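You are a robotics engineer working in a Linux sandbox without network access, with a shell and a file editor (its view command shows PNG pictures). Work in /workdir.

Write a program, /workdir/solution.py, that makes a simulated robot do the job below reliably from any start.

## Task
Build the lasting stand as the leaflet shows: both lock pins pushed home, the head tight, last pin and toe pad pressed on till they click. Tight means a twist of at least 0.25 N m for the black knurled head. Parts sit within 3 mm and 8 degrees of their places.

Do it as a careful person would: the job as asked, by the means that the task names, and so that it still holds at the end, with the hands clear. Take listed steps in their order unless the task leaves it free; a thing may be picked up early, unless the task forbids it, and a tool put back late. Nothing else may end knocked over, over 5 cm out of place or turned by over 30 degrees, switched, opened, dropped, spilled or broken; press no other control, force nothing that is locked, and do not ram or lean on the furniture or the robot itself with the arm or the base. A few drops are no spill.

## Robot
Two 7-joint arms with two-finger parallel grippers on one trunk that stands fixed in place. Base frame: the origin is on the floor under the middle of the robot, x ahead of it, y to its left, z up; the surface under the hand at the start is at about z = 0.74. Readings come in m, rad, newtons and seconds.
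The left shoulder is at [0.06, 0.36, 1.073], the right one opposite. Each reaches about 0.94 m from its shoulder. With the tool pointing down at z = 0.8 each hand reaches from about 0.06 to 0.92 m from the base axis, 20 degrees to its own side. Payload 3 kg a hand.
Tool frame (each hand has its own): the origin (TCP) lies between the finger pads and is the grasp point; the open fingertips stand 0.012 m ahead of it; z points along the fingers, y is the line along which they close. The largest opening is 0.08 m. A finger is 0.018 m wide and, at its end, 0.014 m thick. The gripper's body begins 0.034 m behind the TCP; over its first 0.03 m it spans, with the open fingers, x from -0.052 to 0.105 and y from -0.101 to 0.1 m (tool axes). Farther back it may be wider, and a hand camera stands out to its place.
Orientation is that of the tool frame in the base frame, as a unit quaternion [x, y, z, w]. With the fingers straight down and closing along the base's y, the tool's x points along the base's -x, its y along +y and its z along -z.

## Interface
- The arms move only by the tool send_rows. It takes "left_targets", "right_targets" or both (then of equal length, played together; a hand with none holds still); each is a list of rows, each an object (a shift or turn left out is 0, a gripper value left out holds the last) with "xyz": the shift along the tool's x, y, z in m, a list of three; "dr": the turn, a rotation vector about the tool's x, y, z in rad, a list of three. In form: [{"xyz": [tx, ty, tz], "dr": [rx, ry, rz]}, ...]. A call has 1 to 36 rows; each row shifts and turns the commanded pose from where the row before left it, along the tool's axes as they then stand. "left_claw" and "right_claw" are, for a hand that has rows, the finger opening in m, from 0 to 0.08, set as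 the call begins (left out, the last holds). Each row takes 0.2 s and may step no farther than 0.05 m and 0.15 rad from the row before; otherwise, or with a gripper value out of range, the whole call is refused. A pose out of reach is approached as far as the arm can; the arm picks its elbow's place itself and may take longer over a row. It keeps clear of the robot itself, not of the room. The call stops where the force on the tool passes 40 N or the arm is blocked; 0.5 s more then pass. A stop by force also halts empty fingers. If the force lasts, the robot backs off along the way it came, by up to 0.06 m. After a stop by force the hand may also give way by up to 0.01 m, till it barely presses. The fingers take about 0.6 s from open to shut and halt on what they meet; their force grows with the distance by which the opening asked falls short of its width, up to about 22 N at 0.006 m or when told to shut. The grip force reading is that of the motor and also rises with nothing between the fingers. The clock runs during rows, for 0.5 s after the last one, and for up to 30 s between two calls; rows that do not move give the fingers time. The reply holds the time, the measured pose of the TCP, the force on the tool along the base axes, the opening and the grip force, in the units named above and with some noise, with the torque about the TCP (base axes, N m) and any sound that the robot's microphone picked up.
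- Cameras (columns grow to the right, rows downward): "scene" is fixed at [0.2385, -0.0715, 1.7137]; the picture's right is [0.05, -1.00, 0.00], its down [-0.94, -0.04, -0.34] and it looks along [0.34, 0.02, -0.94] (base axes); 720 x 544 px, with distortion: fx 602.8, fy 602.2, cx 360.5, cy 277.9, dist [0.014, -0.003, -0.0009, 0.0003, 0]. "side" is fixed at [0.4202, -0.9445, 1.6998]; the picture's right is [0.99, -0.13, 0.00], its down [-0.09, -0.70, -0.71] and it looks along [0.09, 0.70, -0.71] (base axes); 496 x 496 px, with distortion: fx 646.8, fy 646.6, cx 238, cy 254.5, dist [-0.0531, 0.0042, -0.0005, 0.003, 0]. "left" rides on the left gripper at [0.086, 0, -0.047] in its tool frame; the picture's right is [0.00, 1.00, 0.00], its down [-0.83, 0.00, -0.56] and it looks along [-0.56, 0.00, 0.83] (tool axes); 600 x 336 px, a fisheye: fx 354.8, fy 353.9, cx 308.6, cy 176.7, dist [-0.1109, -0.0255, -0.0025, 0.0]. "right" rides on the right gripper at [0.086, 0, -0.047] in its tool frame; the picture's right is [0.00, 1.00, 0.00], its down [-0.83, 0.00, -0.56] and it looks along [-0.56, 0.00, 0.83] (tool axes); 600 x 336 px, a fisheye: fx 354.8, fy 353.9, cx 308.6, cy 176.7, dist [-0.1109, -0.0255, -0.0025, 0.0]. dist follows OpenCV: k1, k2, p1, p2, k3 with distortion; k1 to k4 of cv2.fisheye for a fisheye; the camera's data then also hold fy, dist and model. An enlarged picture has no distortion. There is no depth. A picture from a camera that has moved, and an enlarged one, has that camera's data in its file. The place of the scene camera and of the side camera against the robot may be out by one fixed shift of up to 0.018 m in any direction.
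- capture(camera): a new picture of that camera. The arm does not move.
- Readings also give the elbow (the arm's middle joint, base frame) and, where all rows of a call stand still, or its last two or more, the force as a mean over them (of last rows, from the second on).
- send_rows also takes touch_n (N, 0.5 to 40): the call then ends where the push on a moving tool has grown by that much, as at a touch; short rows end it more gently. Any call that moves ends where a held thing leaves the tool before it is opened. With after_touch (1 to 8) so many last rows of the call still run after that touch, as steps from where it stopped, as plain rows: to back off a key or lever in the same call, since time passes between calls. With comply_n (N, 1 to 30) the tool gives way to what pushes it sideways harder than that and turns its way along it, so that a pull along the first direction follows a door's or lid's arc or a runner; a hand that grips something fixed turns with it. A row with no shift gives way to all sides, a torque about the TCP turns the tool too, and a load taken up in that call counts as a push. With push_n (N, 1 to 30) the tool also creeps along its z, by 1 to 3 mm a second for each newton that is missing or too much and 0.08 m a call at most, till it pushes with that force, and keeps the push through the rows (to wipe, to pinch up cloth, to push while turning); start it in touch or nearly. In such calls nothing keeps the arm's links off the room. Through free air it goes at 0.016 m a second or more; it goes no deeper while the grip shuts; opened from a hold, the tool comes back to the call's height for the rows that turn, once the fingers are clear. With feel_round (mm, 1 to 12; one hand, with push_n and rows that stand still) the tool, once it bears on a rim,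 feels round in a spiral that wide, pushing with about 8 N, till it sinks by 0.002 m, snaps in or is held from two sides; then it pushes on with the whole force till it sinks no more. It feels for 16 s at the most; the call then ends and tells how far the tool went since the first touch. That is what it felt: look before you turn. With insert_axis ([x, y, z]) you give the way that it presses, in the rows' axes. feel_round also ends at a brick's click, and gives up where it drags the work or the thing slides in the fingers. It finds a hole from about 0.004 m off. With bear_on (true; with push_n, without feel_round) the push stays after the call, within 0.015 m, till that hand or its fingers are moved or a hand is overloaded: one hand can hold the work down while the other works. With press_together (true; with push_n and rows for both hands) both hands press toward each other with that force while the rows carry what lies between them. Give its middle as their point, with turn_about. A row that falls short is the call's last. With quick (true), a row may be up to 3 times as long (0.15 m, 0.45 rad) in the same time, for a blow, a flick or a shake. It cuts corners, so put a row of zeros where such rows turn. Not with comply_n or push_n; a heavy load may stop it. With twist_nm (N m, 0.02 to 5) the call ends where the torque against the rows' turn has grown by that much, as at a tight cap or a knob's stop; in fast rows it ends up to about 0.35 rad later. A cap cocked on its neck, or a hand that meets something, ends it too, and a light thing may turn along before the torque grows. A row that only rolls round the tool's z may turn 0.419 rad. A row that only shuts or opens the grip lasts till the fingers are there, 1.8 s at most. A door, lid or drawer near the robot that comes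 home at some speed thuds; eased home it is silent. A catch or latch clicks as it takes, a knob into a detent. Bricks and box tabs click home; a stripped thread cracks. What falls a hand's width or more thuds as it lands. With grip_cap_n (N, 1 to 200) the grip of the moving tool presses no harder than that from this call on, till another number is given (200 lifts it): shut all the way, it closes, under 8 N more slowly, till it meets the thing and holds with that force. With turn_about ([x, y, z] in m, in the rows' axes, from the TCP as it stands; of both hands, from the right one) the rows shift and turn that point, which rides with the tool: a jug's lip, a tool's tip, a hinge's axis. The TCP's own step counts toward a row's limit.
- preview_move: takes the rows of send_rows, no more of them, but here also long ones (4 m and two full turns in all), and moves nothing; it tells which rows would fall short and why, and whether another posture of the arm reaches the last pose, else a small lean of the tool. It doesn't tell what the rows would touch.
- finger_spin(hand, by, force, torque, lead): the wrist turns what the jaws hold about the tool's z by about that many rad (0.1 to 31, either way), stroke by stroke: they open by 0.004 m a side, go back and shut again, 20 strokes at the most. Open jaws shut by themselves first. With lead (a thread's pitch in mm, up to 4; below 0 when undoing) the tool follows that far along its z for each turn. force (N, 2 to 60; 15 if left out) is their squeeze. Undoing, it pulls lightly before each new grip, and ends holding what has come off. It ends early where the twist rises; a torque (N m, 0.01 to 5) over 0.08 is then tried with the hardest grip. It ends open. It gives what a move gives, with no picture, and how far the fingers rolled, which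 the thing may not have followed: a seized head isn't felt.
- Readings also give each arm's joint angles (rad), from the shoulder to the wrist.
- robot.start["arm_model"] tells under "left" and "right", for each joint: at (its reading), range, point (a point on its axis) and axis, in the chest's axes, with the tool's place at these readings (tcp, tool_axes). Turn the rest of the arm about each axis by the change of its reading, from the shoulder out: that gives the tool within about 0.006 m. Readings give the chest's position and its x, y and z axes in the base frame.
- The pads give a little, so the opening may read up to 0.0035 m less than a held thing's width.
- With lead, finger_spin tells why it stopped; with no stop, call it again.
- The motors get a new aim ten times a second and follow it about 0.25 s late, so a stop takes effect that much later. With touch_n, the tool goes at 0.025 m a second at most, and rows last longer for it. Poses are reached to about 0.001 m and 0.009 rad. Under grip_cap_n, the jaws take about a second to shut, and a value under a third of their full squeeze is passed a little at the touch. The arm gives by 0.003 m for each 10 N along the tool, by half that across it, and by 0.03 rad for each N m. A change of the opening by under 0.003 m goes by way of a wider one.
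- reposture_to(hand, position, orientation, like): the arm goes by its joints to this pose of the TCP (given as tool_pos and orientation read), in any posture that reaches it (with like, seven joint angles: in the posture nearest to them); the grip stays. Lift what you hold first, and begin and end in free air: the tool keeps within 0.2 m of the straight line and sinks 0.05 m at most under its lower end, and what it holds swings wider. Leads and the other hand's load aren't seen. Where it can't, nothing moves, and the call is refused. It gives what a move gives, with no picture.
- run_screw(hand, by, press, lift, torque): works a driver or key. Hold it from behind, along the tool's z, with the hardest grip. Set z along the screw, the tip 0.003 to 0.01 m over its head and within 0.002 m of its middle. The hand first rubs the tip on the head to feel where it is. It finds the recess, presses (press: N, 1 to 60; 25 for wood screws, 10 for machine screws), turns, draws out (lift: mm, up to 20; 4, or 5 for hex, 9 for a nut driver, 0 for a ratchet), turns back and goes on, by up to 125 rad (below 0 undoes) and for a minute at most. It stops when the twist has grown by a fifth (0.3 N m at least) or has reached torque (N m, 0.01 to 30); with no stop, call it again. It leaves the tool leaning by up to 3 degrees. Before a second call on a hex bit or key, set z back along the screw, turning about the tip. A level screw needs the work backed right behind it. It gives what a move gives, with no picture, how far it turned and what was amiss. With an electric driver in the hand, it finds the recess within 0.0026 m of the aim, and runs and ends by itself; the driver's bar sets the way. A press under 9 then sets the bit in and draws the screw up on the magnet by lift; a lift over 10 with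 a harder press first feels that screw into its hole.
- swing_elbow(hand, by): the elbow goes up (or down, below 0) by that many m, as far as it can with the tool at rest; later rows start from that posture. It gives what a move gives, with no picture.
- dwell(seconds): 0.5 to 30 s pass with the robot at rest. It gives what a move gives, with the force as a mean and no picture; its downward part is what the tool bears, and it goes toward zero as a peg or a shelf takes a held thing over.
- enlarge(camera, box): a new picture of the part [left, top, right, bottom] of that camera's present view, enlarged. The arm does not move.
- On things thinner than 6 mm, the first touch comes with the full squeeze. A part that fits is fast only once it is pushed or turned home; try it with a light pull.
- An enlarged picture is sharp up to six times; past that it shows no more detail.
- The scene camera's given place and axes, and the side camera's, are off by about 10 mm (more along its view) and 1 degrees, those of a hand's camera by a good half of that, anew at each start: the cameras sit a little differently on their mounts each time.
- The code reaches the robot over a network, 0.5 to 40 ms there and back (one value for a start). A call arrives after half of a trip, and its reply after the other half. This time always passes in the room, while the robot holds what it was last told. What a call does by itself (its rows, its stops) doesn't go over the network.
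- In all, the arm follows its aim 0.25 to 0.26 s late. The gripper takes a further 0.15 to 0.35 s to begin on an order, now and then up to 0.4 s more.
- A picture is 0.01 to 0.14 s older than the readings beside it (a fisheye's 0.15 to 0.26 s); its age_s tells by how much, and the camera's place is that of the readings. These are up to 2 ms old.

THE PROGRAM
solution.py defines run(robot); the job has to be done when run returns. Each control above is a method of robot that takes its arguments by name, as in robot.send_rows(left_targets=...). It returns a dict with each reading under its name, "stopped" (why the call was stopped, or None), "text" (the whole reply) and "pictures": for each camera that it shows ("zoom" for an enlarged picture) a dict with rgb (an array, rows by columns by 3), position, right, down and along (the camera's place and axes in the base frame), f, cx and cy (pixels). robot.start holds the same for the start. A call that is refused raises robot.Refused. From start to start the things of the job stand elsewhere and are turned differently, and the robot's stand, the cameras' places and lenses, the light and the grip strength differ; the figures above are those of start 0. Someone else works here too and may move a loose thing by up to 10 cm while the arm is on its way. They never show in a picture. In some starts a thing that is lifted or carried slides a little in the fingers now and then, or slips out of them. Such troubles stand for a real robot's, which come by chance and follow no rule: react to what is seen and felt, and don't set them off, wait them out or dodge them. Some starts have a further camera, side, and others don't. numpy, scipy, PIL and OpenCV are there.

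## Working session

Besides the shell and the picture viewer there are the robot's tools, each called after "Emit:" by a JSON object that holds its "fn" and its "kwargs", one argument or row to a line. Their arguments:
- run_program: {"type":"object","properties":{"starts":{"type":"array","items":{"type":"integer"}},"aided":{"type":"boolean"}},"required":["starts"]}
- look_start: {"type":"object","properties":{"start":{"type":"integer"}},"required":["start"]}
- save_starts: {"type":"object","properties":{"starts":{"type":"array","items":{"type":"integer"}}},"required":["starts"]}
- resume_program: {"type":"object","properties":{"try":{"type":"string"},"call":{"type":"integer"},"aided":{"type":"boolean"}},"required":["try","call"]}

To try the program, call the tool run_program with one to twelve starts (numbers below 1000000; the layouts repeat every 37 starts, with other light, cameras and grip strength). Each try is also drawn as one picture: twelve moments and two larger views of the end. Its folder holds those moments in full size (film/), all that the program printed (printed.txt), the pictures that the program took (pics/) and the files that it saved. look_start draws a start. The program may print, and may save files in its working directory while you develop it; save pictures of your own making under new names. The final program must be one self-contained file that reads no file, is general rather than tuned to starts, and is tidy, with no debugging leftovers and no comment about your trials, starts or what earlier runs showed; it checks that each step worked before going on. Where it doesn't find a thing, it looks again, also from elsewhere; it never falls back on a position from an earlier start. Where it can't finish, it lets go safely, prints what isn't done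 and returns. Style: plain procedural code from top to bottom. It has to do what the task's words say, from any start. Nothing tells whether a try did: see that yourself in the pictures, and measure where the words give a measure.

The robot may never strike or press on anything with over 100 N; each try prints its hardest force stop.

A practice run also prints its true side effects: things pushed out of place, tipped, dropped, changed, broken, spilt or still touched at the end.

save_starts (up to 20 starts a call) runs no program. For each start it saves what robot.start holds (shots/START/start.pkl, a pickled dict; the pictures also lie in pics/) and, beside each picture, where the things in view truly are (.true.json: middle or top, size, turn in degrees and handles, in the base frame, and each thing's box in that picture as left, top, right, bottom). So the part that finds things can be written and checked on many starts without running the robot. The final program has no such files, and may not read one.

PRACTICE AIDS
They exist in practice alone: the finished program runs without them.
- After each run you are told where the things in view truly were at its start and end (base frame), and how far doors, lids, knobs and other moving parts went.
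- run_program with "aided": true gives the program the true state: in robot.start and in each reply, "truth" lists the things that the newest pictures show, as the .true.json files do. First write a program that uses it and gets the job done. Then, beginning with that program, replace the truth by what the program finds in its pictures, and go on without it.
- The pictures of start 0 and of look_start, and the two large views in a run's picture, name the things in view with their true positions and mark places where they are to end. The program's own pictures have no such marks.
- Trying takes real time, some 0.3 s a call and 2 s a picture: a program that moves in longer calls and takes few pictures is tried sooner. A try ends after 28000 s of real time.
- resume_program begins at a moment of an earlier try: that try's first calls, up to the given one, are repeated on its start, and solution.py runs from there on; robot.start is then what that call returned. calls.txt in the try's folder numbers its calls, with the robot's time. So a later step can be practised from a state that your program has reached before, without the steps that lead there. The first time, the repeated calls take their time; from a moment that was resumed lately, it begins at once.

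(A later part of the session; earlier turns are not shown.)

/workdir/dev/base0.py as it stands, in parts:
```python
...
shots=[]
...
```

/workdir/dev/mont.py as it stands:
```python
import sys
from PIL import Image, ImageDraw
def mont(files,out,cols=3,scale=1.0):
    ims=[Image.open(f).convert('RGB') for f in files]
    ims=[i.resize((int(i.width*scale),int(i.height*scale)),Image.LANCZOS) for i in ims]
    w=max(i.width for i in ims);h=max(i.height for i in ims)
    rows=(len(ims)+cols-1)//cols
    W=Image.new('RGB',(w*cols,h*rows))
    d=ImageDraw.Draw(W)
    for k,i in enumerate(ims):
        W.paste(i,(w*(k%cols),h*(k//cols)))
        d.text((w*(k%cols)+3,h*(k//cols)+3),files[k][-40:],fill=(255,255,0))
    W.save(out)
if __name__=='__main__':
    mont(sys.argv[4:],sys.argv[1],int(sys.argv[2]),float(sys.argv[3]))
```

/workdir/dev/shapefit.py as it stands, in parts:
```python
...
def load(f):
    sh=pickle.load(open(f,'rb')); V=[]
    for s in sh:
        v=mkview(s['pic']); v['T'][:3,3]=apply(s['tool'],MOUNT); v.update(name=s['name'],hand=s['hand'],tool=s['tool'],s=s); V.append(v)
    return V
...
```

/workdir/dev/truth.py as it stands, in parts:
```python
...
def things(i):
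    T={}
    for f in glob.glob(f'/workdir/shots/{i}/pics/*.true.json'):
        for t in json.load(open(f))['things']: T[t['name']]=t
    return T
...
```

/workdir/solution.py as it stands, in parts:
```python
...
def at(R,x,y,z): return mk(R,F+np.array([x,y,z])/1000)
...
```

View /tmp/m.png

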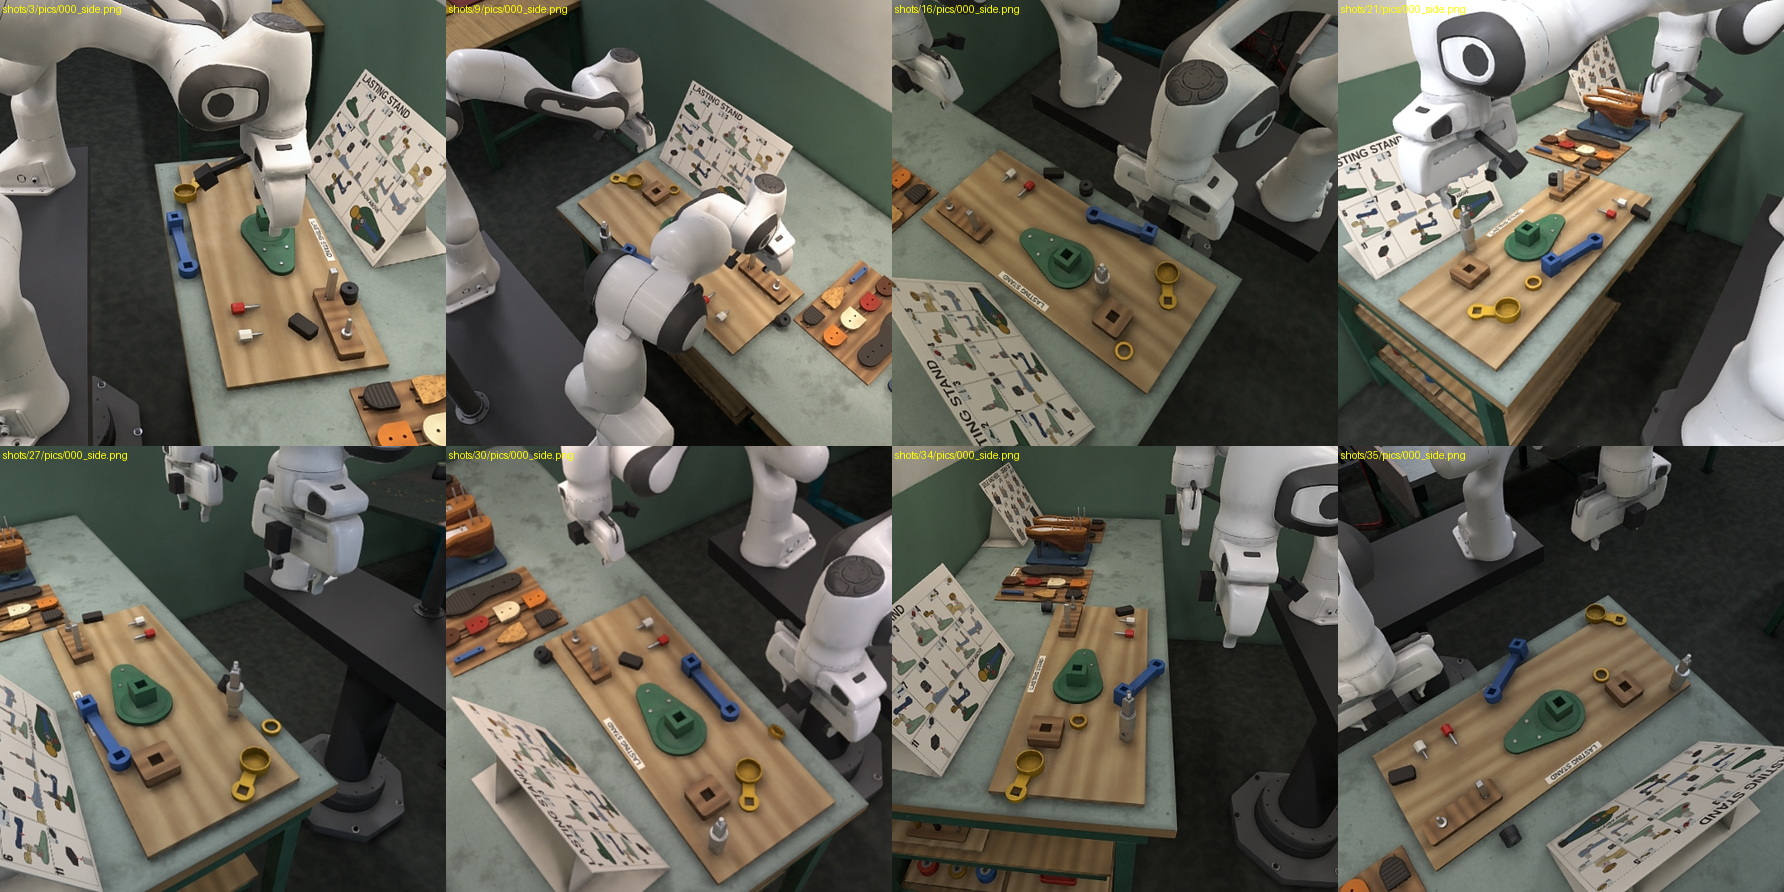

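```bash
cd /workdir && sed -n 1,25p dev/shapefit.py; python3 - <<'EOF'
import pickle,numpy as np,cv2,json
from scipy.spatial.transform import Rotation as R
np.set_printoptions(suppress=True,precision=4,linewidth=200)
CAMR=np.array([[0,1,0],[-.8268,0,-.5624],[-.5624,0,.8268]]).T
for d in ['010_start74','012_start74','016_start74']:
  for s in pickle.load(open(f'/workdir/runs/{d}/shots.pkl','rb')):
    p=s['pic']; C=np.c_[p['right'],p['down'],p['along']]; T=s['tool']
    print(s['name'],s['hand'],T[:3,:3].T@(p['position']-T[:3,3])*1e3,R.from_matrix(CAMR.T@T[:3,:3].T@C).as_rotvec()*1e3,p['f'],p['cx'],p['cy'],p['rgb'].shape)
K=np.array([[354.8,0,308.6],[0,353.9,176.7],[0,0,1]]);D=np.array([-0.1109,-0.0255,-0.0025,0])
for b in [(178,170,438,336),(238,106,378,246)]:
    pts=np.array([[[(b[0]+b[2])/2,(b[1]+b[3])/2]],[[b[0],b[1]]],[[b[2],b[1]]],[[b[0],b[3]]],[[b[2],b[3]]]],float)
    u=cv2.fisheye.undistortPoints(pts,K,D)[:,0]; u=np.c_[u,np.ones(5)];u/=np.linalg.norm(u,axis=1)[:,None]; print(np.arcsin(u[0,:2])*1e3, u[1:].mean(0)/np.linalg.norm(u[1:].mean(0)))
EOF
ls runs/003_start6/pics | head -30; cat runs/003_start6/pics/*zoom.json | head -40 | tr -d '\n '
```

```text
import pickle,sys
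from e0 import *
np.set_printoptions(precision=2,suppress=True,linewidth=150)
MOUNT=np.array([.0858,0,-.04737])
def load(f):
    sh=pickle.load(open(f,'rb')); V=[]
    for s in sh:
        v=mkview(s['pic']); v['T'][:3,3]=apply(s['tool'],MOUNT); v.update(name=s['name'],hand=s['hand'],tool=s['tool'],s=s); V.append(v)
    return V
def shapefit(build,par,T,views,E,fitE=False,dof=[1,1,1,1,1,1],sig=(20,12,8,5,3,2,1.5,1,1,1),freeze=3):
    """E: hand -> [eye 6, bias 3]"""
    par=dict(par);names=list(par);hands=sorted(E)
    cam=lambda v,e:pose(e[6:9])@v['T']@pose(e[:3],e[3:6])
    for it,s in enumerate(sig):
        m=build(**par); dP=[]
        ky=lambda m:np.c_[m['p'],(m['n1']+m['n2'])*.01,np.abs(m['d'])*.01]
        for n in names:
            m2=build(**{**par,n:par[n]+.004}); d,j=cKDTree(ky(m2)).query(ky(m)); q=(m2['p'][j]-m['p'])/.004
            q-=m['d']*(q*m['d']).sum(1,keepdims=True)
            q[np.linalg.norm(q,axis=1)>.005]=0; dP.append(q)
        for rep in range(3):
            J=[];r=[];w=[];sc=[]
            for v in views:
                e=E[v['hand']];T0=v['tool']@T if v.get('held') else T;C=inv(cam(v,e))@T0
                i,uv,n,ed,dist=match(v,m,C); p=m['p'][i]
column left [ 85.8694   0.0996 -47.8401] [-1.0312 -0.4129  2.458 ] 683.8 301.3 122.3 (600, 600, 3)
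column_over left [ 85.9005   0.2872 -47.7   ] [-1.5242 -1.6468  2.114 ] 683.8 301.3 122.3 (600, 600, 3)
red right [ 86.9524   1.3    -47.1402] [-2.1449 -1.8458  0.316 ] 683.8 301.3 122.3 (600, 600, 3)
red_over right [ 87.2669   0.8495 -47.179 ] [-2.7357 -1.3287 -1.2295] 683.8 301.3 122.3 (600, 600, 3)
red_in right [ 87.2907   1.1159 -47.3554] [-0.6462 -1.4255 -0.2516] 683.8 301.3 122.3 (600, 600, 3)
holder left [ 85.8464   0.394  -47.8954] [-0.9532 -2.0861  2.8597] 683.8 301.3 122.3 (600, 600, 3)
holder left [ 85.9455   0.3806 -47.8956] [-0.8578 -2.1357  2.9026] 368.4 320.9 318.9 (600, 600, 3)
holder left [ 85.9455   0.3806 -47.8956] [-0.9083 -2.0448  2.9376] 368.4 320.9 318.9 (600, 600, 3)
holder left [ 85.9455   0.3806 -47.8956] [-0.9083 -2.0448  2.9376] 368.4 320.9 318.9 (600, 600, 3)
holder left [ 85.7335  -0.0571 -47.7411] [-2.3221 -0.6162  0.3022] 683.8 301.3 122.3 (600, 600, 3)
holder_over left [ 85.9049  -0.1365 -47.9732] [ 1.6371 -0.416   0.9749] 683.8 301.3 122.3 (600, 600, 3)
ring left [ 85.7962   0.1329 -47.729 ] [-1.86   -2.1044  1.1491] 683.8 301.3 122.3 (600, 600, 3)
ring_over left [ 85.9872  -0.0674 -47.5851] [-2.1975 -1.1175  1.6688] 683.8 301.3 122.3 (600, 600, 3)
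arm left [ 85.8627   0.2245 -47.5033] [-0.6354  0.1366  1.582 ] 683.8 301.3 122.3 (600, 600, 3)
arm_over left [ 85.6656   0.3    -47.6425] [-0.8591  1.0798  1.8078] 683.8 301.3 122.3 (600, 600, 3)
last right [ 84.5655   1.0966 -46.2762] [ 0.4131 -3.2303 -0.2784] 683.8 301.3 122.3 (600, 600, 3)
last_under left [ 85.6805   0.2459 -47.9068] [-0.0032 -1.6461  2.038 ] 1462.9 302.4 303.1 (600, 600, 3)
last_over right [ 84.5296   1.1063 -46.764 ] [ 2.5279 -1.7529 -0.5127] 683.8 301.3 122.3 (600, 600, 3)
post right [ 84.5991   1.2664 -46.7397] [ 1.8023 -2.7787  0.1393] 683.8 301.3 122.3 (600, 600, 3)
post_under left [ 85.43     0.2674 -47.9777] [-1.1102 -0.6827  2.4593] 1462.9 302.4 303.1 (600, 600, 3)
post_over right [ 84.4288   1.0072 -46.364 ] [ 2.1959 -1.9397  0.3722] 683.8 301.3 122.3 (600, 600, 3)
white right [ 87.3545   1.2078 -47.2428] [-3.2199 -1.9277 -0.9537] 683.8 301.3 122.3 (600, 600, 3)
white_over right [ 87.0273   0.9575 -47.2006] [-1.8635 -2.5891  0.6016] 683.8 301.3 122.3 (600, 600, 3)
white_in right [ 87.0843   1.135  -47.092 ] [-2.1503 -0.8117  0.5922] 683.8 301.3 122.3 (600, 600, 3)
pad right [ 85.8356   1.6027 -46.8421] [ 0.0026 -2.5013  0.3411] 683.8 301.3 122.3 (600, 600, 3)
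pad_under left [ 85.5493   0.0495 -48.0657] [ 0.7262 -0.2196  2.0521] 1462.9 302.4 303.1 (600, 600, 3)
pad_over right [ 86.8857   1.0143 -46.2573] [-2.0272 -0.7131  1.3973] 683.8 301.3 122.3 (600, 600, 3)
[ -1.6868 216.739 ] [-0.0018  0.2351  0.972 ]
[-1.6911 -1.978 ] [-0.0017 -0.002   1.    ]
000_left.json
000_left.png
000_right.json
000_right.png
000_scene.json
000_scene.png
000_side.json
000_side.png
001_zoom.json
001_zoom.png
002_zoom.json
002_zoom.png
003_zoom.json
003_zoom.png
004_zoom.json
004_zoom.png
005_zoom.json
005_zoom.png
006_zoom.json
006_zoom.png
007_zoom.json
007_zoom.png
008_zoom.json
008_zoom.png
{"position":[0.4091,0.2394,1.813],"right":[-0.4022,-0.9155,0.0],"down":[-0.8842,0.3885,-0.2593],"along":[0.2374,-0.1043,-0.9658],"f":1492.6,"cx":763.3,"cy":592.9,"age_s":0.02}{"position":[0.4091,0.2394,1.813],"right":[-0.4022,-0.9155,0.0],"down":[-0.8842,0.3885,-0.2593],"along":[0.2374,-0.1043,-0.9658],"f":3497.4,"cx":1825.5,"cy":1279.5,"age_s":0.05}{"position":[0.4091,0.2394,1.813],"right":[-0.4022,-0.9155,0.0],"down":[-0.8842,0.3885,-0.2593],"along":[0.2374,-0.1043,-0.9658],"f":3497.4,"cx":1429.7,"cy":1330.2,"age_s":0.024}{"position":[0.4091,0.2394,1.813],"right":[-0.4022,-0.9155,0.0],"down":[-0.8842,0.3885,-0.2593],"along":[0.2374,-0.1043,-0.9658],"f":3379.8,"cx":962.4,"cy":1342.8,"age_s":0.044}{"position":[0.4091,0.2394,1.813],"right":[-0.4022,-0.9155,0.0],"down":[-0.8842,0.3885,-0.2593],"along":[0.2374,-0.1043,-0.9658],"f":2955.8,"cx":1547.3,"cy":704.9,"age_s":0.04}{"position":[0.4091,0.2394,1.813],"right":[-0.4022,-0.9155,0.0],"down":[-0.8842,0.3885,-0.2593],"along":[0.2374,-0.1043,-0.9658],"f":3492.2,"cx":1379.3,"cy":982.2,"age_s":0.027}{"position":[0.4091,0.2394,1.813],"right":[-0.4022,-0.9155,0.0],"down":[-0.8842,0.3885,-0.2593],"along":[0.2374,-0.1043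,-0.9658],"f":2957.6,"cx":803.5,"cy":916.1,"age_s":0.047}{"position":[0.4091,0.2394,1.813],"right":[-0.4022,-0.9155,0.0],"down":[-0.8842,0.3885,-0.2593],"along":[0.2374,-0.1043,-0.9658],"f":2818.5,"cx":1202.8,"cy":625.4,"age_s":0.02}
```

```bash
mkdir -p /workdir/dev/src && cd /workdir/dev/src && cat > a_shapes.py <<'EOF'
"""Builds the lasting stand as its leaflet shows.

Every thing is described by convex solids. Their edges, fitted to the pictures, tell where it is, and
the same solids keep the hands clear of it. One hand works while the other watches from the side.
Lengths are in millimetres, and poses are 4 x 4 matrices in the base frame.
"""
from types import SimpleNamespace as Record

import cv2
import numpy as np
from numpy.linalg import inv, norm
from scipy.spatial import ConvexHull, cKDTree
from scipy.spatial.transform import Rotation, Slerp

X, Y, Z = np.eye(3)
HANDS = ("left", "right")
TABLE = 740.0
BOARD = TABLE + 14


# ---------------------------------------------------------------- poses

def unit(v):
    return v / np.maximum(norm(v, axis=-1, keepdims=True), 1e-12)


def pose(place=(0, 0, 0), turn=np.eye(3)):
    place, turn = np.asarray(place, float), np.asarray(turn, float)
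    result = np.zeros(np.broadcast_shapes(place.shape[:-1], turn.shape[:-2]) + (4, 4))
    result[..., :3, :3], result[..., :3, 3], result[..., 3, 3] = turn, place, 1
    return result


def turned(rotation_vector):
    return pose(turn=Rotation.from_rotvec(rotation_vector).as_matrix())


def about(axis, degrees):
    return turned(np.multiply.outer(np.radians(degrees), axis))


def all_round(count):
    return about(Z, np.arange(count) * 360 / count)


def swing(a, b):
    """The shortest turn that takes direction a to direction b."""
    axis = np.cross(a, b) + 1e-9 * Y
    return turned(unit(axis) * np.arctan2(norm(axis, axis=-1), np.sum(a * b, axis=-1))[..., None])


def moved(by, points):
    if np.ndim(points) == 1:
        return by[..., :3, :3] @ points + by[..., :3, 3]
    return points @ np.swapaxes(by[..., :3, :3], -1, -2) + by[..., None, :3, 3]


def twist_of(change):
    return np.r_[change[:3, 3], Rotation.from_matrix(change[:3, :3]).as_rotvec()]


def angle_between(a, b):
    return np.degrees(np.arccos(np.clip(np.sum(a * b, axis=-1), -1, 1)))


def turn_between(a, b):
    return np.degrees(np.arccos(np.clip((np.sum(a[..., :3, :3] * b[..., :3, :3], axis=(-1, -2)) - 1) / 2, -1, 1)))


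def lattice(reach, step):
    """Points round the origin, out to reach along each axis."""
    axes = [np.arange(-(r // step), r // step + 1) * float(step) for r in reach]
    return np.stack(np.meshgrid(*axes, indexing="ij"), -1).reshape(-1, 3)


DOWN = about(Y, 180)


# ---------------------------------------------------------------- shapes

def circle(radius, z, at=(0, 0), sides=36):
    angles = (np.arange(sides) + 0.5) * 2 * np.pi / sides
    return np.c_[at[0] + radius * np.cos(angles), at[1] + radius * np.sin(angles), np.full(sides, z)]


def oblong(width, length, z, at=(0, 0), corner=0):
    points = []
    for quarter, (sx, sy) in enumerate([(1, 1), (-1, 1), (-1, -1), (1, -1)]):
        for angle in (quarter + np.linspace(0, 1, 7 if corner else 1)) * np.pi / 2:
            points.append([at[0] + sx * (width / 2 - corner) + corner * np.cos(angle),
                           at[1] + sy * (length / 2 - corner) + corner * np.sin(angle), z])
    return np.array(points)


def square(width, z, at=(0, 0)):
    return oblong(width, width, z, at)


def lathed(*profile, at=(0, 0), sides=36):
    return np.vstack([circle(radius, z, at, sides) for radius, z in profile])


def squared(*profile):
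    return np.vstack([square(width, z) for width, z in profile])


def slab(width, length, low, high, at=(0, 0), corner=0):
    return np.vstack([oblong(width, length, z, at, corner) for z in (low, high)])


def cross_hole(radius, x, y, z):
    return circle(radius, x, (y, z))[:, [2, 0, 1]], np.sign(x) * X


def outside(points, planes):
    """How far points lie outside a convex solid (below 0: inside)."""
    return (points @ planes[:, :3].T + planes[:, 3]).max(-1)


def edge_samples(hulls, rims, step):
    """Rows of point, direction, the two faces' normals, sharpness, length and number of the solid."""
    edges = [(a, b, normal, normal, True, -1) for rim, normal in rims for a, b in zip(rim, np.roll(rim, 1, 0))]
    for number, hull in enumerate(hulls):
        normals = hull.equations[:, :3]
        for i, (face, neighbours) in enumerate(zip(hull.points[hull.simplices], hull.neighbors)):
            edges += [(face[k - 1], face[k - 2], normals[i], normals[j], normals[i] @ normals[j] < 0.85, number)
                      for k, j in enumerate(neighbours) if j > i and normals[i] @ normals[j] < 0.9999]
    rows = []
    for a, b, first, second, sharp, number in edges:
        length = norm(b - a)
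        count = int(np.ceil(length / step))
        rest = np.r_[(b - a) / length, first, second, sharp, length / count, number]
        rows.append(np.c_[a + np.outer((np.arange(count) + 0.5) / count, b - a), np.tile(rest, (count, 1))])
    return np.vstack(rows)


def skin_samples(hulls, step):
    """Rows of point, normal and number of the solid, spread over the faces."""
    rows = []
    for number, hull in enumerate(hulls):
        for face, plane in zip(hull.points[hull.simplices], hull.equations):
            count = int(np.ceil(norm(face - np.roll(face, 1, 0), axis=1).max() / step))
            i, j = np.triu_indices(count + 1)
            rows.append(np.c_[np.c_[i, j - i, count - j] @ face / count, np.tile([*plane[:3], number], (len(i), 1))])
    rows = np.vstack(rows)
    middles = np.array([hull.points.mean(0) for hull in hulls])
    rows = rows[np.argsort(-norm(rows[:, :3] - middles[rows[:, -1].astype(int)], axis=1), kind="stable")]
    return rows[np.unique(np.c_[np.round(rows[:, :3] / step), rows[:, -1]], axis=0, return_index=True)[1]]


def make_shape(solids, rims=(), edge_step=1.5, skin_step=4.0):
    """A shape from convex solids (each a cloud of points) and the rims of its holes."""
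    hulls = [ConvexHull(solid) for solid in solids]
    planes = [np.unique(hull.equations.round(5), axis=0) for hull in hulls]
    edges, skin = edge_samples(hulls, rims, edge_step), skin_samples(hulls, skin_step)
    for number, faces in enumerate(planes):
        edges = edges[np.isin(edges[:, -1], (number, -1)) | (outside(edges[:, :3], faces) > 0.01)]
        skin = skin[(skin[:, -1] == number) | (outside(skin[:, :3], faces) > 0.01)]
    corners = np.vstack(solids)
    middle = (corners.min(0) + corners.max(0)) / 2
    return Record(points=edges[:, :3], along=edges[:, 3:6], faces=(edges[:, 6:9], edges[:, 9:12]),
                  sharp=edges[:, 12] > 0, length=edges[:, 13], rim=edges[:, -1] < 0, skin=skin[:, :3],
                  normals=skin[:, 3:6], solids=solids, planes=planes, middle=middle,
                  radius=norm(corners - middle, axis=1).max())


def lock_pin_shape(radius, length):
    knob = lathed((10.9, 0), (11.9, 1), (11.9, 22.5), (10.4, 24), sides=8)
    return make_shape([knob, lathed((radius, 1), (radius, 2.6 - length), (radius - 1.6, -length))])


def kit_shapes():
    """The things on the table. Each part goes into its place along its own -z."""
    plate = np.vstack([lathed((62, 0), (62, 11.5)), lathed((30, 0), (30, 11.5), at=(0, -120))])
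    sheet = np.array([[x, y, z] for x, z in ((-96, 0), (96, 265), (96, 0)) for y in (-210, 210)], float)
    return {
        "board": make_shape(
            [slab(300, 720, -14, 0, (-20, -45)), slab(50, 170, -1, 20, (65, -300), 5.5),
             slab(70, 70, -1, 25, (40, 160), 8)], [(square(24, 25, (40, 160)), Z)], 5, 20),
        "leaflet": make_shape([sheet], [], 6, 25),
        "foot": make_shape(
            [squared((46, 22), (46, 62)), plate],
            [(square(22.8, 62), Z), cross_hole(4.5, -23, 0, 46), (circle(50.4, 12), Z)], 2, 8),
        "column": make_shape(
            [squared((19, 0), (22, 1.5), (22, 41)), lathed((17, 40), (17, 80)),
             squared((18, 79), (18, 119), (12, 122)), lathed((5, 121), (5, 136), (4, 138))],
            [cross_hole(4.5, -11, 0, 24), cross_hole(4.5, 11, 0, 24)]),
        "red pin": lock_pin_shape(4, 33),
        "holder": make_shape(
            [lathed((20, 0), (20, 10)), slab(24, 40, 0, 10, (0, 30)), lathed((28, 0), (28, 22), at=(0, 66))],
            [(square(18.8, 10), Z), (circle(25, 22, (0, 66)), Z), (square(18.8, 0), -Z)]),
        "ring": make_shape([lathed((19.3, 0), (20, 0.7), (20, 11.3), (19.3, 12))],
                           [(circle(13.6, 12), Z), (circle(13.6, 0), -Z)]),
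        "arm": make_shape(
            [lathed((21, 0), (21, 22)), slab(22, 140, 0, 22, (0, -75)), slab(34, 34, 0, 42, (0, -150))],
            [(square(18.7, 22), Z), (square(18.7, 0), -Z), (square(14.8, 42, (0, -150)), Z),
             cross_hole(3.5, -17, -150, 28)]),
        "head": make_shape([lathed((18.8, 0), (18.8, 18)), lathed((18, 17), (18, 31), (17, 32))],
                           [(circle(4.8, 32), Z), (circle(5.5, 0), -Z)]),
        "last pin": make_shape([lathed((3, 0), (4, 1), (4, 10)), lathed((10, 9), (10, 21)),
                                lathed((5, 20), (5, 48), (3, 54))], skin_step=3),
        "post": make_shape([squared((11, 0), (14, 1.2), (14, 93.8), (11, 95))],
                           [cross_hole(3.5, -7, 0, 22), cross_hole(3.5, 7, 0, 22)]),
        "white pin": lock_pin_shape(3, 23),
        "pad": make_shape([np.vstack([slab(30, 56, 0, 17, corner=6), oblong(28, 54, 18, corner=5)])],
                          [(square(14.6, 0), -Z)]),
    }


def gripper_shapes():
    """The gripper's body in the tool frame, and the finger on its +y side with the pad at y = 0."""
    palm = np.vstack([oblong(40, 204, -34), slab(56, 204, -105, -60)])
    stalk = np.vstack([oblong(16, 16, -100, (28, 0)), oblong(16, 16, -84, (28, 0)), slab(16, 16, -82, -64, (85, 0))])
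    body = [palm, slab(24, 32, -80, -44, (-40, 0)), stalk, slab(35, 34, -80, -48, (93, 0)),
            lathed((45, -105), (45, -293), sides=12), slab(50, 180, -150, -108)]
    finger = [slab(18, 14, -4, 12, (0, 7)), np.vstack([oblong(18, 10, -4, (0, 9)), slab(21, 16, -34, -24, (0, 18))])]
    return make_shape(body, [], 20, 14), make_shape(finger, [], 5, 4)
EOF
cat > b_arms.py <<'EOF'


# ---------------------------------------------------------------- readings and arm geometry

def command(job, control, **arguments):
    reply = getattr(job.robot, control)(**arguments)
    job.reading.update(reply)
    job.overviews.clear()
    return reply


def tool_pose(job, hand):
    return pose(1000 * np.array(job.reading[hand + "_tool_pos"]),
                Rotation.from_quat(job.reading[hand + "_orientation"]).as_matrix())


def opening(job, hand):
    return 1000 * job.reading[hand + "_opening"]


def joints_now(job, hand):
    return np.array([job.reading[hand + "_joint angles"]], float)


def read_arm(start, hand):
    model = start["arm_model"][hand]
    chest = pose(1000 * np.array(start["chest position"]), np.transpose(start["chest axes"]))
    return Record(at=np.array(model["at"]), limits=np.array(model["range"]),
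                  points=moved(chest, 1000 * np.array(model["point"])),
                  axes=unit(np.array(model["axis"]) @ chest[:3, :3].T),
                  tool=chest @ pose(1000 * np.array(model["tcp"]), np.transpose(model["tool_axes"])))


def forward(arm, joints):
    """For rows of joint angles: the tool's poses, a point of each joint's axis, and the axes."""
    turn, shift = np.tile(np.eye(3), (len(joints), 1, 1)), 0
    points, axes = [], []
    for point, axis, angle in zip(arm.points, arm.axes, (joints - arm.at).T[:, :, None, None]):
        points.append(turn @ point + shift)
        axes.append(turn @ axis)
        cross = np.cross(np.eye(3), axis)
        turn = turn @ (np.eye(3) + np.sin(angle) * cross + (1 - np.cos(angle)) * (cross @ cross))
        shift = points[-1] - turn @ point
    return pose(shift, turn) @ arm.tool, np.stack(points, 1), np.stack(axes, 1)


def bearing(arm, tools):
    return np.arctan2(tools[..., 1, 3] - arm.points[0, 1], tools[..., 0, 3] - arm.points[0, 0])


def solve_arm(arm, goals):
    """Elbow-up joint angles for tool poses, and how strained each posture is (inf: out of reach)."""
    joints = np.tile([0, 0.3, 0, 1.9, 0, 1.0, 0], (len(goals), 1))
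    joints[:, 0] = bearing(arm, goals) * arm.axes[0, 2]
    freedom = np.array([1, 1, 0.3, 1, 1, 1])
    for _ in range(12):
        tools, points, axes = forward(arm, joints)
        pointing = tools[:, :3, 2]
        error = np.c_[(goals - tools)[:, :3, 3] / 300, goals[:, :3, 2] - pointing]
        slopes = np.concatenate([np.cross(axes, tools[:, None, :3, 3] - points) / 300,
                                 np.cross(axes, pointing[:, None])], 2)[:, :6] * freedom[:, None]
        step = np.linalg.solve(slopes @ slopes.transpose(0, 2, 1) + 1e-3 * np.eye(6), slopes @ error[..., None])
        step = step[..., 0] * freedom
        joints[:, :6] += step / np.maximum(1, np.abs(step).max(1, keepdims=True) / 0.5)
    tools, _, axes = forward(arm, joints)
    roll = np.arctan2(np.sum(np.cross(tools[:, :3, 0], goals[:, :3, 0]) * axes[:, 6], 1),
                      np.sum(tools[:, :3, 0] * goals[:, :3, 0], 1))
    joints[:, 6] = (roll - arm.limits[6].mean() + np.pi) % (2 * np.pi) - np.pi + arm.limits[6].mean()
    room = np.minimum(joints - arm.limits[:, 0], arm.limits[:, 1] - joints).min(1)
    elbow, forearm_roll, wrist = joints[:, 3], np.abs(joints[:, 4]), joints[:, 5]
    strain = (4 * np.maximum(0.5 - room, 0) + 4 * np.maximum(1.1 - elbow, 0)
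              + 3 * np.maximum(0.3 - wrist, 0) + np.maximum(forearm_roll - 1, 0))
    reached = norm((goals - tools)[:, :3, 3], axis=1) + 100 * norm((goals - tools)[:, :3, 2], axis=1) < 2
    return joints, np.where(reached & (room > 0.12) & (elbow > 0.64), strain, np.inf)


def arm_balls(arm, joints):
    """Centres of balls, 75 mm in radius, that cover an arm from the shoulder to the flange."""
    tools, points, _ = forward(arm, joints)
    chain = [points[:, 0], points[:, 3], points[:, 4], moved(tools, -230 * Z), moved(tools, -150 * Z)]
    links = [np.linspace(a, b, count, axis=1) for a, b, count in zip(chain, chain[1:], (4, 6, 1, 2))]
    return np.concatenate(links, 1)


# ---------------------------------------------------------------- moving

def send(job, hand, poses, rests=0, claw=None, **options):
    """One call that takes the tool from the first of these poses through the others."""
    steps = [twist_of(inv(a) @ b) for a, b in zip(poses, poses[1:])]
    rows = [{"xyz": (step[:3] / 1000).tolist(), "dr": step[3:].tolist()} for step in steps]
    if claw is not None:
        options[hand + "_claw"] = float(np.clip(claw, 0, 80)) / 1000
    return command(job, "send_rows", **{hand + "_targets": rows + [{}] * rests}, **options)


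def paced(path, pace):
    """Runs of poses along a path, at most pace apart; each run is one call that eases in and out."""
    path = np.array(path)
    spans = np.maximum(norm(np.diff(path[:, :3, 3], axis=0), axis=1) / pace,
                       turn_between(path[:-1], path[1:]) / min(8, pace))
    marks = np.r_[0, np.cumsum(spans + 1e-6)]
    turns = Slerp(marks, Rotation.from_matrix(path[:, :3, :3]))
    ends = np.linspace(0, marks[-1], int(marks[-1] // 31) + 2)
    for begin, end in zip(ends, ends[1:]):
        count = int(np.ceil(end - begin + min(2, 2 * (end - begin))))
        speeds = np.minimum(np.minimum(np.arange(count) + 1, count - np.arange(count)), 3)
        stops = np.minimum(begin + (end - begin) * np.r_[0, np.cumsum(speeds)] / speeds.sum(), marks[-1])
        yield pose(np.transpose([np.interp(stops, marks, path[:, k, 3]) for k in range(3)]), turns(stops).as_matrix())


def glide(job, hand, path, pace=25, **options):
    """Moves from where the tool is along a path, as far as nothing stops it."""
    for poses in paced([tool_pose(job, hand), *path], pace):
        reply = send(job, hand, poses, **options)
        options.pop("claw", None)
        if reply["stopped"]:
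            break
    return reply


def set_claw(job, hand, width):
    return send(job, hand, [], rests=1, claw=width)


def sweep(job, hand, goal):
    """Poses on the straight way to a goal, rolling the way round that the wrist's range allows."""
    arm, ends = job.arms[hand], np.array([tool_pose(job, hand), goal])
    upright = inv(swing(-Z, ends[:, :3, 2])) @ ends @ DOWN
    first, last = np.arctan2(upright[:, 1, 0], upright[:, 0, 0])
    wrist_turn = solve_arm(arm, ends[1:])[0][0, 6] - joints_now(job, hand)[0, 6]
    expected = np.diff(bearing(arm, ends))[0] - wrist_turn * (arm.axes[6] @ arm.tool[:3, 2])
    last += 2 * np.pi * np.round((first + expected - last) / (2 * np.pi))
    between = np.linspace(*ends, 50)
    return (pose(between[:, :3, 3]) @ swing(-Z, unit(between[:, :3, 2]))
            @ about(Z, np.degrees(np.linspace(first, last, 50))) @ DOWN)


def watch_pose(job, hand):
    """Where a hand waits: beside the board, with its camera on the stand."""
    stand = job.things["board"].pose[:3, 3]
    place = np.array([400, stand[1] + 480 * np.sign(job.arms[hand].points[0, 1]), BOARD + 300])
    heading = np.degrees(np.arctan2(*(stand - place)[1::-1]))
    return pose(place) @ about(Z, heading) @ about(Y, -24) @ DOWN


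def calibration_poses(job, hand):
    """Poses well above the parts from which a hand's camera sees the foot from three sides."""
    socket, shoulder = job.things["foot"].pose[:3, 3], job.arms[hand].points[0]
    heading = np.degrees(bearing(job.arms[hand], pose(socket)))
    for side in np.array([-80, 0, 80]) * np.sign(shoulder[1]):
        tool = pose(socket) @ about(Z, heading + side) @ pose((-70, 0, 215)) @ DOWN
        out = (tool[:3, 3] - shoulder) * (1, 1, 0)
        yield pose(-unit(out) * max(norm(out) - 750, 0)) @ tool
EOF
cd /workdir && cat dev/src/a_shapes.py dev/src/b_arms.py > solution.py && cat >> solution.py <<'EOF'

import pickle
MOUNT = pose((85.8, 0, -47.4), np.transpose([[0, 1, 0], [-0.8268, 0, -0.5625], [-0.5625, 0, 0.8268]]))
def box_for(job,camera,point,radius):
    lens=job.robot.start['pictures'][camera]
    eye=tool_pose(job,camera)@MOUNT if camera in HANDS else pose(1000*lens['position'],np.c_[lens['right'],lens['down'],lens['along']])
    p=moved(inv(eye),point+radius*unit(lattice((1,1,1),1))); 
    r=norm(p[:,:2],axis=1); a=np.arctan2(r,p[:,2]).clip(0,1.2)
    a=a*(1+lens['dist'][0]*a**2+lens['dist'][1]*a**4) if camera in HANDS else np.tan(a)
    uv=unit(p[:,:2])*a[:,None]*lens['f']+(lens['cx'],lens['cy']); size=lens['rgb'].shape[1::-1]
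    lo,hi=uv.min(0).clip(0,size),uv.max(0).clip(0,size)
    if (hi-lo).min()<16: return None
    return [int(v) for v in (*lo,*hi)]
def run(robot):
    job=Record(robot=robot,reading=dict(robot.start),overviews={},arms={h:read_arm(robot.start,h) for h in HANDS},things={'board':Record(pose=pose((650,50,BOARD)))})
    job.things['foot']=job.things['board']
    out=[];T={}
    def note(r):
        for t in r['truth'] if isinstance(r['truth'],list) else r['truth']['things']: T[t['name']]=t
    def shot(cam,p,rad,name):
        b=box_for(job,cam,np.array(p,float),rad)
        if b is None: print('none',cam,name); return
        try: r=robot.enlarge(camera=cam,box=b)
        except robot.Refused as e: print(cam,name,b,e); return
        note(r); out.append(dict(name=name,cam=cam,p=np.array(p),rad=rad,box=b,pic=r['pictures']['zoom'],reading={k:v for k,v in job.reading.items() if k.startswith(HANDS)}))
    def go(h,G):
        r=glide(job,h,sweep(job,h,G)[1:],47,rests=1); e=twist_of(inv(G)@tool_pose(job,h))
        if r['stopped'] or norm(e[:3])>2: print(h,r['time_s'],e.round(3),r['stopped'],solve_arm(job.arms[h],G[None]),joints_now(job,h))
    note(robot.start)
    for h in HANDS: go(h,watch_pose(job,h))
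    shot('scene',(650,0,BOARD),450,'first')
    S=np.array(T['green cast foot']['centre'])*1000+(0,44,-31); job.things['board'].pose=pose(S)
    for h in HANDS:
        for k,G in enumerate(calibration_poses(job,h)):
            go(h,G); shot(h,S+(0,-44,20),125,'cal%d'%k)
        go(h,watch_pose(job,h))
    for c in ('scene',)+HANDS:
        shot(c,S+(0,-44,20),125,'foot')
        for y in(-310,-45,220): shot(c,S+(-20,y,0),260,'tile')
    for n in ['steel column','red lock pin','yellow tack holder','brass height ring','blue toe arm','black knurled head','steel last pin','square toe post','white lock pin','rubber toe pad']:
        for c in ('scene',)+HANDS: shot(c,np.array(T[n]['centre'])*1000,norm(T[n]['size'])*500+35,n)
    if 'stand leaflet' in T:
        for c in ('scene',)+HANDS: shot(c,np.array(T['stand leaflet']['centre'])*1000,300,'leaflet')
    for o in out: o['pic']=dict(o['pic'],rgb=cv2.imencode('.png',o['pic']['rgb'])[1])
    pickle.dump(dict(shots=out,truth=T,start={k:v for k,v in robot.start.items()}),open('data.pkl','wb'))
EOF
df -h /workdir | tail -1; python3 -c "
import time,solution as s
t=time.time();k=s.kit_shapes();g=s.gripper_shapes();print(time.time()-t,{n:(len(v.points),len(v.skin)) for n,v in k.items()},[len(v.skin) for v in g])
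import pickle,numpy as np
st=pickle.load(open('shots/0/start.pkl','rb'))
for h in s.HANDS:
    a=s.read_arm(st,h); G=s.pose((625,15,930))@s.all_round(1000)@s.DOWN; t=time.time(); q,c=s.solve_arm(a,G); print(time.time()-t,q[::125].round(2),c[::125], np.abs(s.forward(a,q)[0]-G).max())
"
```

```text
/dev/vda        252G  2.1G   80G   3% /
0.3796813488006592 {'board': (1328, 1126), 'leaflet': (474, 619), 'foot': (1330, 868), 'column': (2080, 850), 'red pin': (1252, 257), 'holder': (1412, 862), 'ring': (936, 282), 'arm': (1397, 1445), 'head': (1260, 422), 'last pin': (1620, 341), 'post': (480, 418), 'white pin': (1036, 234), 'pad': (776, 394)} [844, 222]
0.03545975685119629 [[ 0.55  0.49  0.    1.75 -0.    0.9   0.55]
 [ 0.55  0.49  0.    1.75 -0.    0.9   1.33]
 [ 0.55  0.49  0.    1.75 -0.    0.9   2.12]
 [ 0.55  0.49  0.    1.75 -0.    0.9  -3.38]
 [ 0.55  0.49  0.    1.75 -0.    0.9  -2.59]
 [ 0.55  0.49  0.    1.75 -0.    0.9  -1.81]
 [ 0.55  0.49  0.    1.75 -0.    0.9  -1.02]
 [ 0.55  0.49  0.    1.75 -0.    0.9  -0.24]] [0.         0.                inf 0.92495851 0.         0.
 0.         0.        ] 0.018533539556869982
0.033219337463378906 [[ 0.59  0.54 -0.    1.67 -0.    0.93  0.59]
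 [ 0.59  0.54 -0.    1.67 -0.    0.93 -0.2 ]
 [ 0.59  0.54 -0.    1.67 -0.    0.93 -0.98]
 [ 0.59  0.54 -0.    1.67 -0.    0.93 -1.77]
 [ 0.59  0.54 -0.    1.67 -0.    0.93 -2.56]
 [ 0.59  0.54 -0.    1.67 -0.    0.93 -3.34]
 [ 0.59  0.54 -0.    1.67 -0.    0.93  2.16]
 [ 0.59  0.54 -0.    1.67 -0.    0.93  1.37]] [0.         0.         0.         0.         0.         0.77332076
        inf 0.        ] 0.018333693075419433
```

Emit:
{"fn": "run_program", "kwargs": {
  "starts": [34,35],
  "aided": true
}}

```text
start 34: the program ran to its end; ended at 37 s after 62 calls; force stops 0; side effects: none; picture: runs/019_start34/film.png
truly, at the start (base frame, m): steel column middle [0.647, 0.274, 0.823], turned 144.0 degrees; red lock pin middle [0.675, -0.12, 0.765], turned -90.0 degrees; yellow tack holder middle [0.84, 0.396, 0.765], turned 80.0 degrees; brass height ring middle [0.756, 0.238, 0.76], turned -100.0 degrees; blue toe arm middle [0.619, 0.092, 0.775], turned 58.0 degrees; square toe post middle [0.84, -0.13, 0.801], turned -90.0 degrees; white lock pin middle [0.67, -0.19, 0.765], turned -90.0 degrees; black knurled head middle [0.933, -0.265, 0.758], turned -88.0 degrees; steel last pin middle [0.84, -0.23, 0.792], turned -90.0 degrees; rubber toe pad middle [0.679, -0.255, 0.763], turned 116.0 degrees; stand kit board middle [0.755, 0.07, 0.759], turned -90.0 degrees; green cast foot middle [0.775, 0.071, 0.785], turned -90.0 degrees
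truly, at the end (base frame, m): steel column middle [0.647, 0.274, 0.823], turned 144.0 degrees; red lock pin middle [0.675, -0.12, 0.765], turned -90.0 degrees; yellow tack holder middle [0.84, 0.396, 0.765], turned 80.0 degrees; brass height ring middle [0.756, 0.238, 0.76], turned -100.0 degrees; blue toe arm middle [0.619, 0.092, 0.775], turned 58.0 degrees; square toe post middle [0.84, -0.13, 0.801], turned -90.0 degrees; white lock pin middle [0.67, -0.19, 0.765], turned -90.0 degrees; black knurled head middle [0.933, -0.265, 0.758], turned -88.0 degrees; steel last pin middle [0.84, -0.23, 0.792], turned -90.0 degrees; rubber toe pad middle [0.679, -0.255, 0.763], turned 116.0 degrees
right 5.9 [ 0.192  1.778 -1.29   0.002 -0.004  0.002] None (array([[-0.37254335, -0.64394413, -0.01324526,  2.75516571,  0.47871893,
         1.04090026, -1.72147154]]), array([0.87318283])) [[ 0.237 -0.794 -0.613  2.782 -0.017  0.948 -1.323]]
left 12.8 [-1.422 -1.635 -0.7   -0.    -0.002  0.003] None (array([[ 3.30302611e-01,  5.15892722e-01,  3.46893471e-06,
         1.60719823e+00,  1.53612163e-05,  1.01846130e+00,
        -1.67470953e-04]]), array([0.])) [[ 0.827  0.606 -0.611  1.588  0.384  1.068 -0.222]]
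left 20.4 [ 2.521e+00 -1.000e-02 -3.093e+00  2.000e-03 -2.000e-03 -5.000e-03] None (array([[-0.75470754, -0.36198791, -0.00692148,  2.5159455 ,  0.4735826 ,
         1.08101654, -1.91452786]]), array([0.])) [[ 0.529 -1.007 -1.168  2.501 -0.539  1.126 -1.107]]
right 34.6 [-0.761  1.345  1.324  0.005 -0.002 -0.006] None (array([[-0.14342739, -0.77248803, -0.0142961 ,  2.87168518,  0.4634775 ,
         0.88451896, -1.33077307]]), array([1.33926072])) [[ 0.747 -1.189 -0.939  2.855 -0.686  0.983 -0.473]]

start 35: the program ran to its end; ended at 35 s after 62 calls; force stops 0; side effects: none; picture: runs/019_start35/film.png
truly, at the start (base frame, m): steel column middle [0.787, 0.437, 0.823], turned -177.0 degrees; red lock pin middle [0.575, -0.07, 0.765], turned -90.0 degrees; yellow tack holder middle [0.518, 0.445, 0.765], turned 38.0 degrees; brass height ring middle [0.654, 0.313, 0.76], turned -135.0 degrees; blue toe arm middle [0.507, 0.127, 0.776], turned 121.0 degrees; square toe post middle [0.74, -0.08, 0.801], turned -90.0 degrees; white lock pin middle [0.57, -0.14, 0.765], turned -90.0 degrees; black knurled head middle [0.839, -0.082, 0.759], turned -94.0 degrees; steel last pin middle [0.74, -0.18, 0.792], turned -90.0 degrees; rubber toe pad middle [0.592, -0.203, 0.763], turned 162.0 degrees; black heel top piece middle [0.757, -0.307, 0.759], turned 0.0 degrees; stand kit board middle [0.655, 0.12, 0.759], turned -90.0 degrees; green cast foot middle [0.675, 0.121, 0.785], turned -90.0 degrees; orange heel lift middle [0.753, -0.388, 0.758], turned 0.0 degrees; left-foot cork filler middle [0.864, -0.306, 0.757], turned 0.0 degrees; cream heel lift middle [0.833, -0.388, 0.758], turned 0.0 degrees
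truly, at the end (base frame, m): steel column middle [0.787, 0.437, 0.823], turned -177.0 degrees; red lock pin middle [0.575, -0.07, 0.765], turned -90.0 degrees; yellow tack holder middle [0.518, 0.445, 0.765], turned 38.0 degrees; brass height ring middle [0.654, 0.313, 0.76], turned -135.0 degrees; blue toe arm middle [0.507, 0.127, 0.776], turned 121.0 degrees; square toe post middle [0.74, -0.08, 0.801], turned -90.0 degrees; white lock pin middle [0.57, -0.14, 0.765], turned -90.0 degrees; black knurled head middle [0.839, -0.082, 0.759], turned -94.0 degrees; steel last pin middle [0.74, -0.18, 0.792], turned -90.0 degrees; rubber toe pad middle [0.592, -0.203, 0.763], turned 162.0 degrees
left 19.7 [ 1.759e+00 -4.005e+00  8.590e-01 -3.000e-03 -2.000e-03 -6.000e-03] None (array([[-8.43570297e-01, -2.14530830e-01, -2.01989702e-03,
         2.35683593e+00,  4.30275650e-01,  1.17574657e+00,
        -2.09940280e+00]]), array([0.])) [[ 0.466 -0.709 -1.199  2.384 -0.258  1.117 -1.539]]
right 23.4 [-1.887e+00  1.389e+00 -3.000e-01  1.000e-03  6.000e-03 -3.000e-03] None (array([[ 6.20051093e-01,  7.50592724e-01, -3.76482718e-05,
         1.21606110e+00, -3.18418824e-05,  1.17501515e+00,
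        -1.48254853e+00]]), array([0.])) [[ 0.627  0.745 -0.005  1.225 -0.003  1.171 -1.48 ]]
right 33.7 [ 1.827e+00  6.060e-01  1.266e+00 -3.000e-03 -2.000e-03  1.000e-03] None (array([[ 0.00593582, -0.76157968, -0.01394636,  2.8658088 ,  0.46516997,
         0.87739237, -1.32717473]]), array([1.3157552])) [[ 0.714 -1.002 -0.778  2.875 -0.405  0.855 -0.684]]
```

```bash
cd /workdir && python3 dev/mont.py /tmp/m.png 9 0.3 $(ls runs/019_start34/pics/*.png | grep -v 000_)
```

```text
(no output)
```

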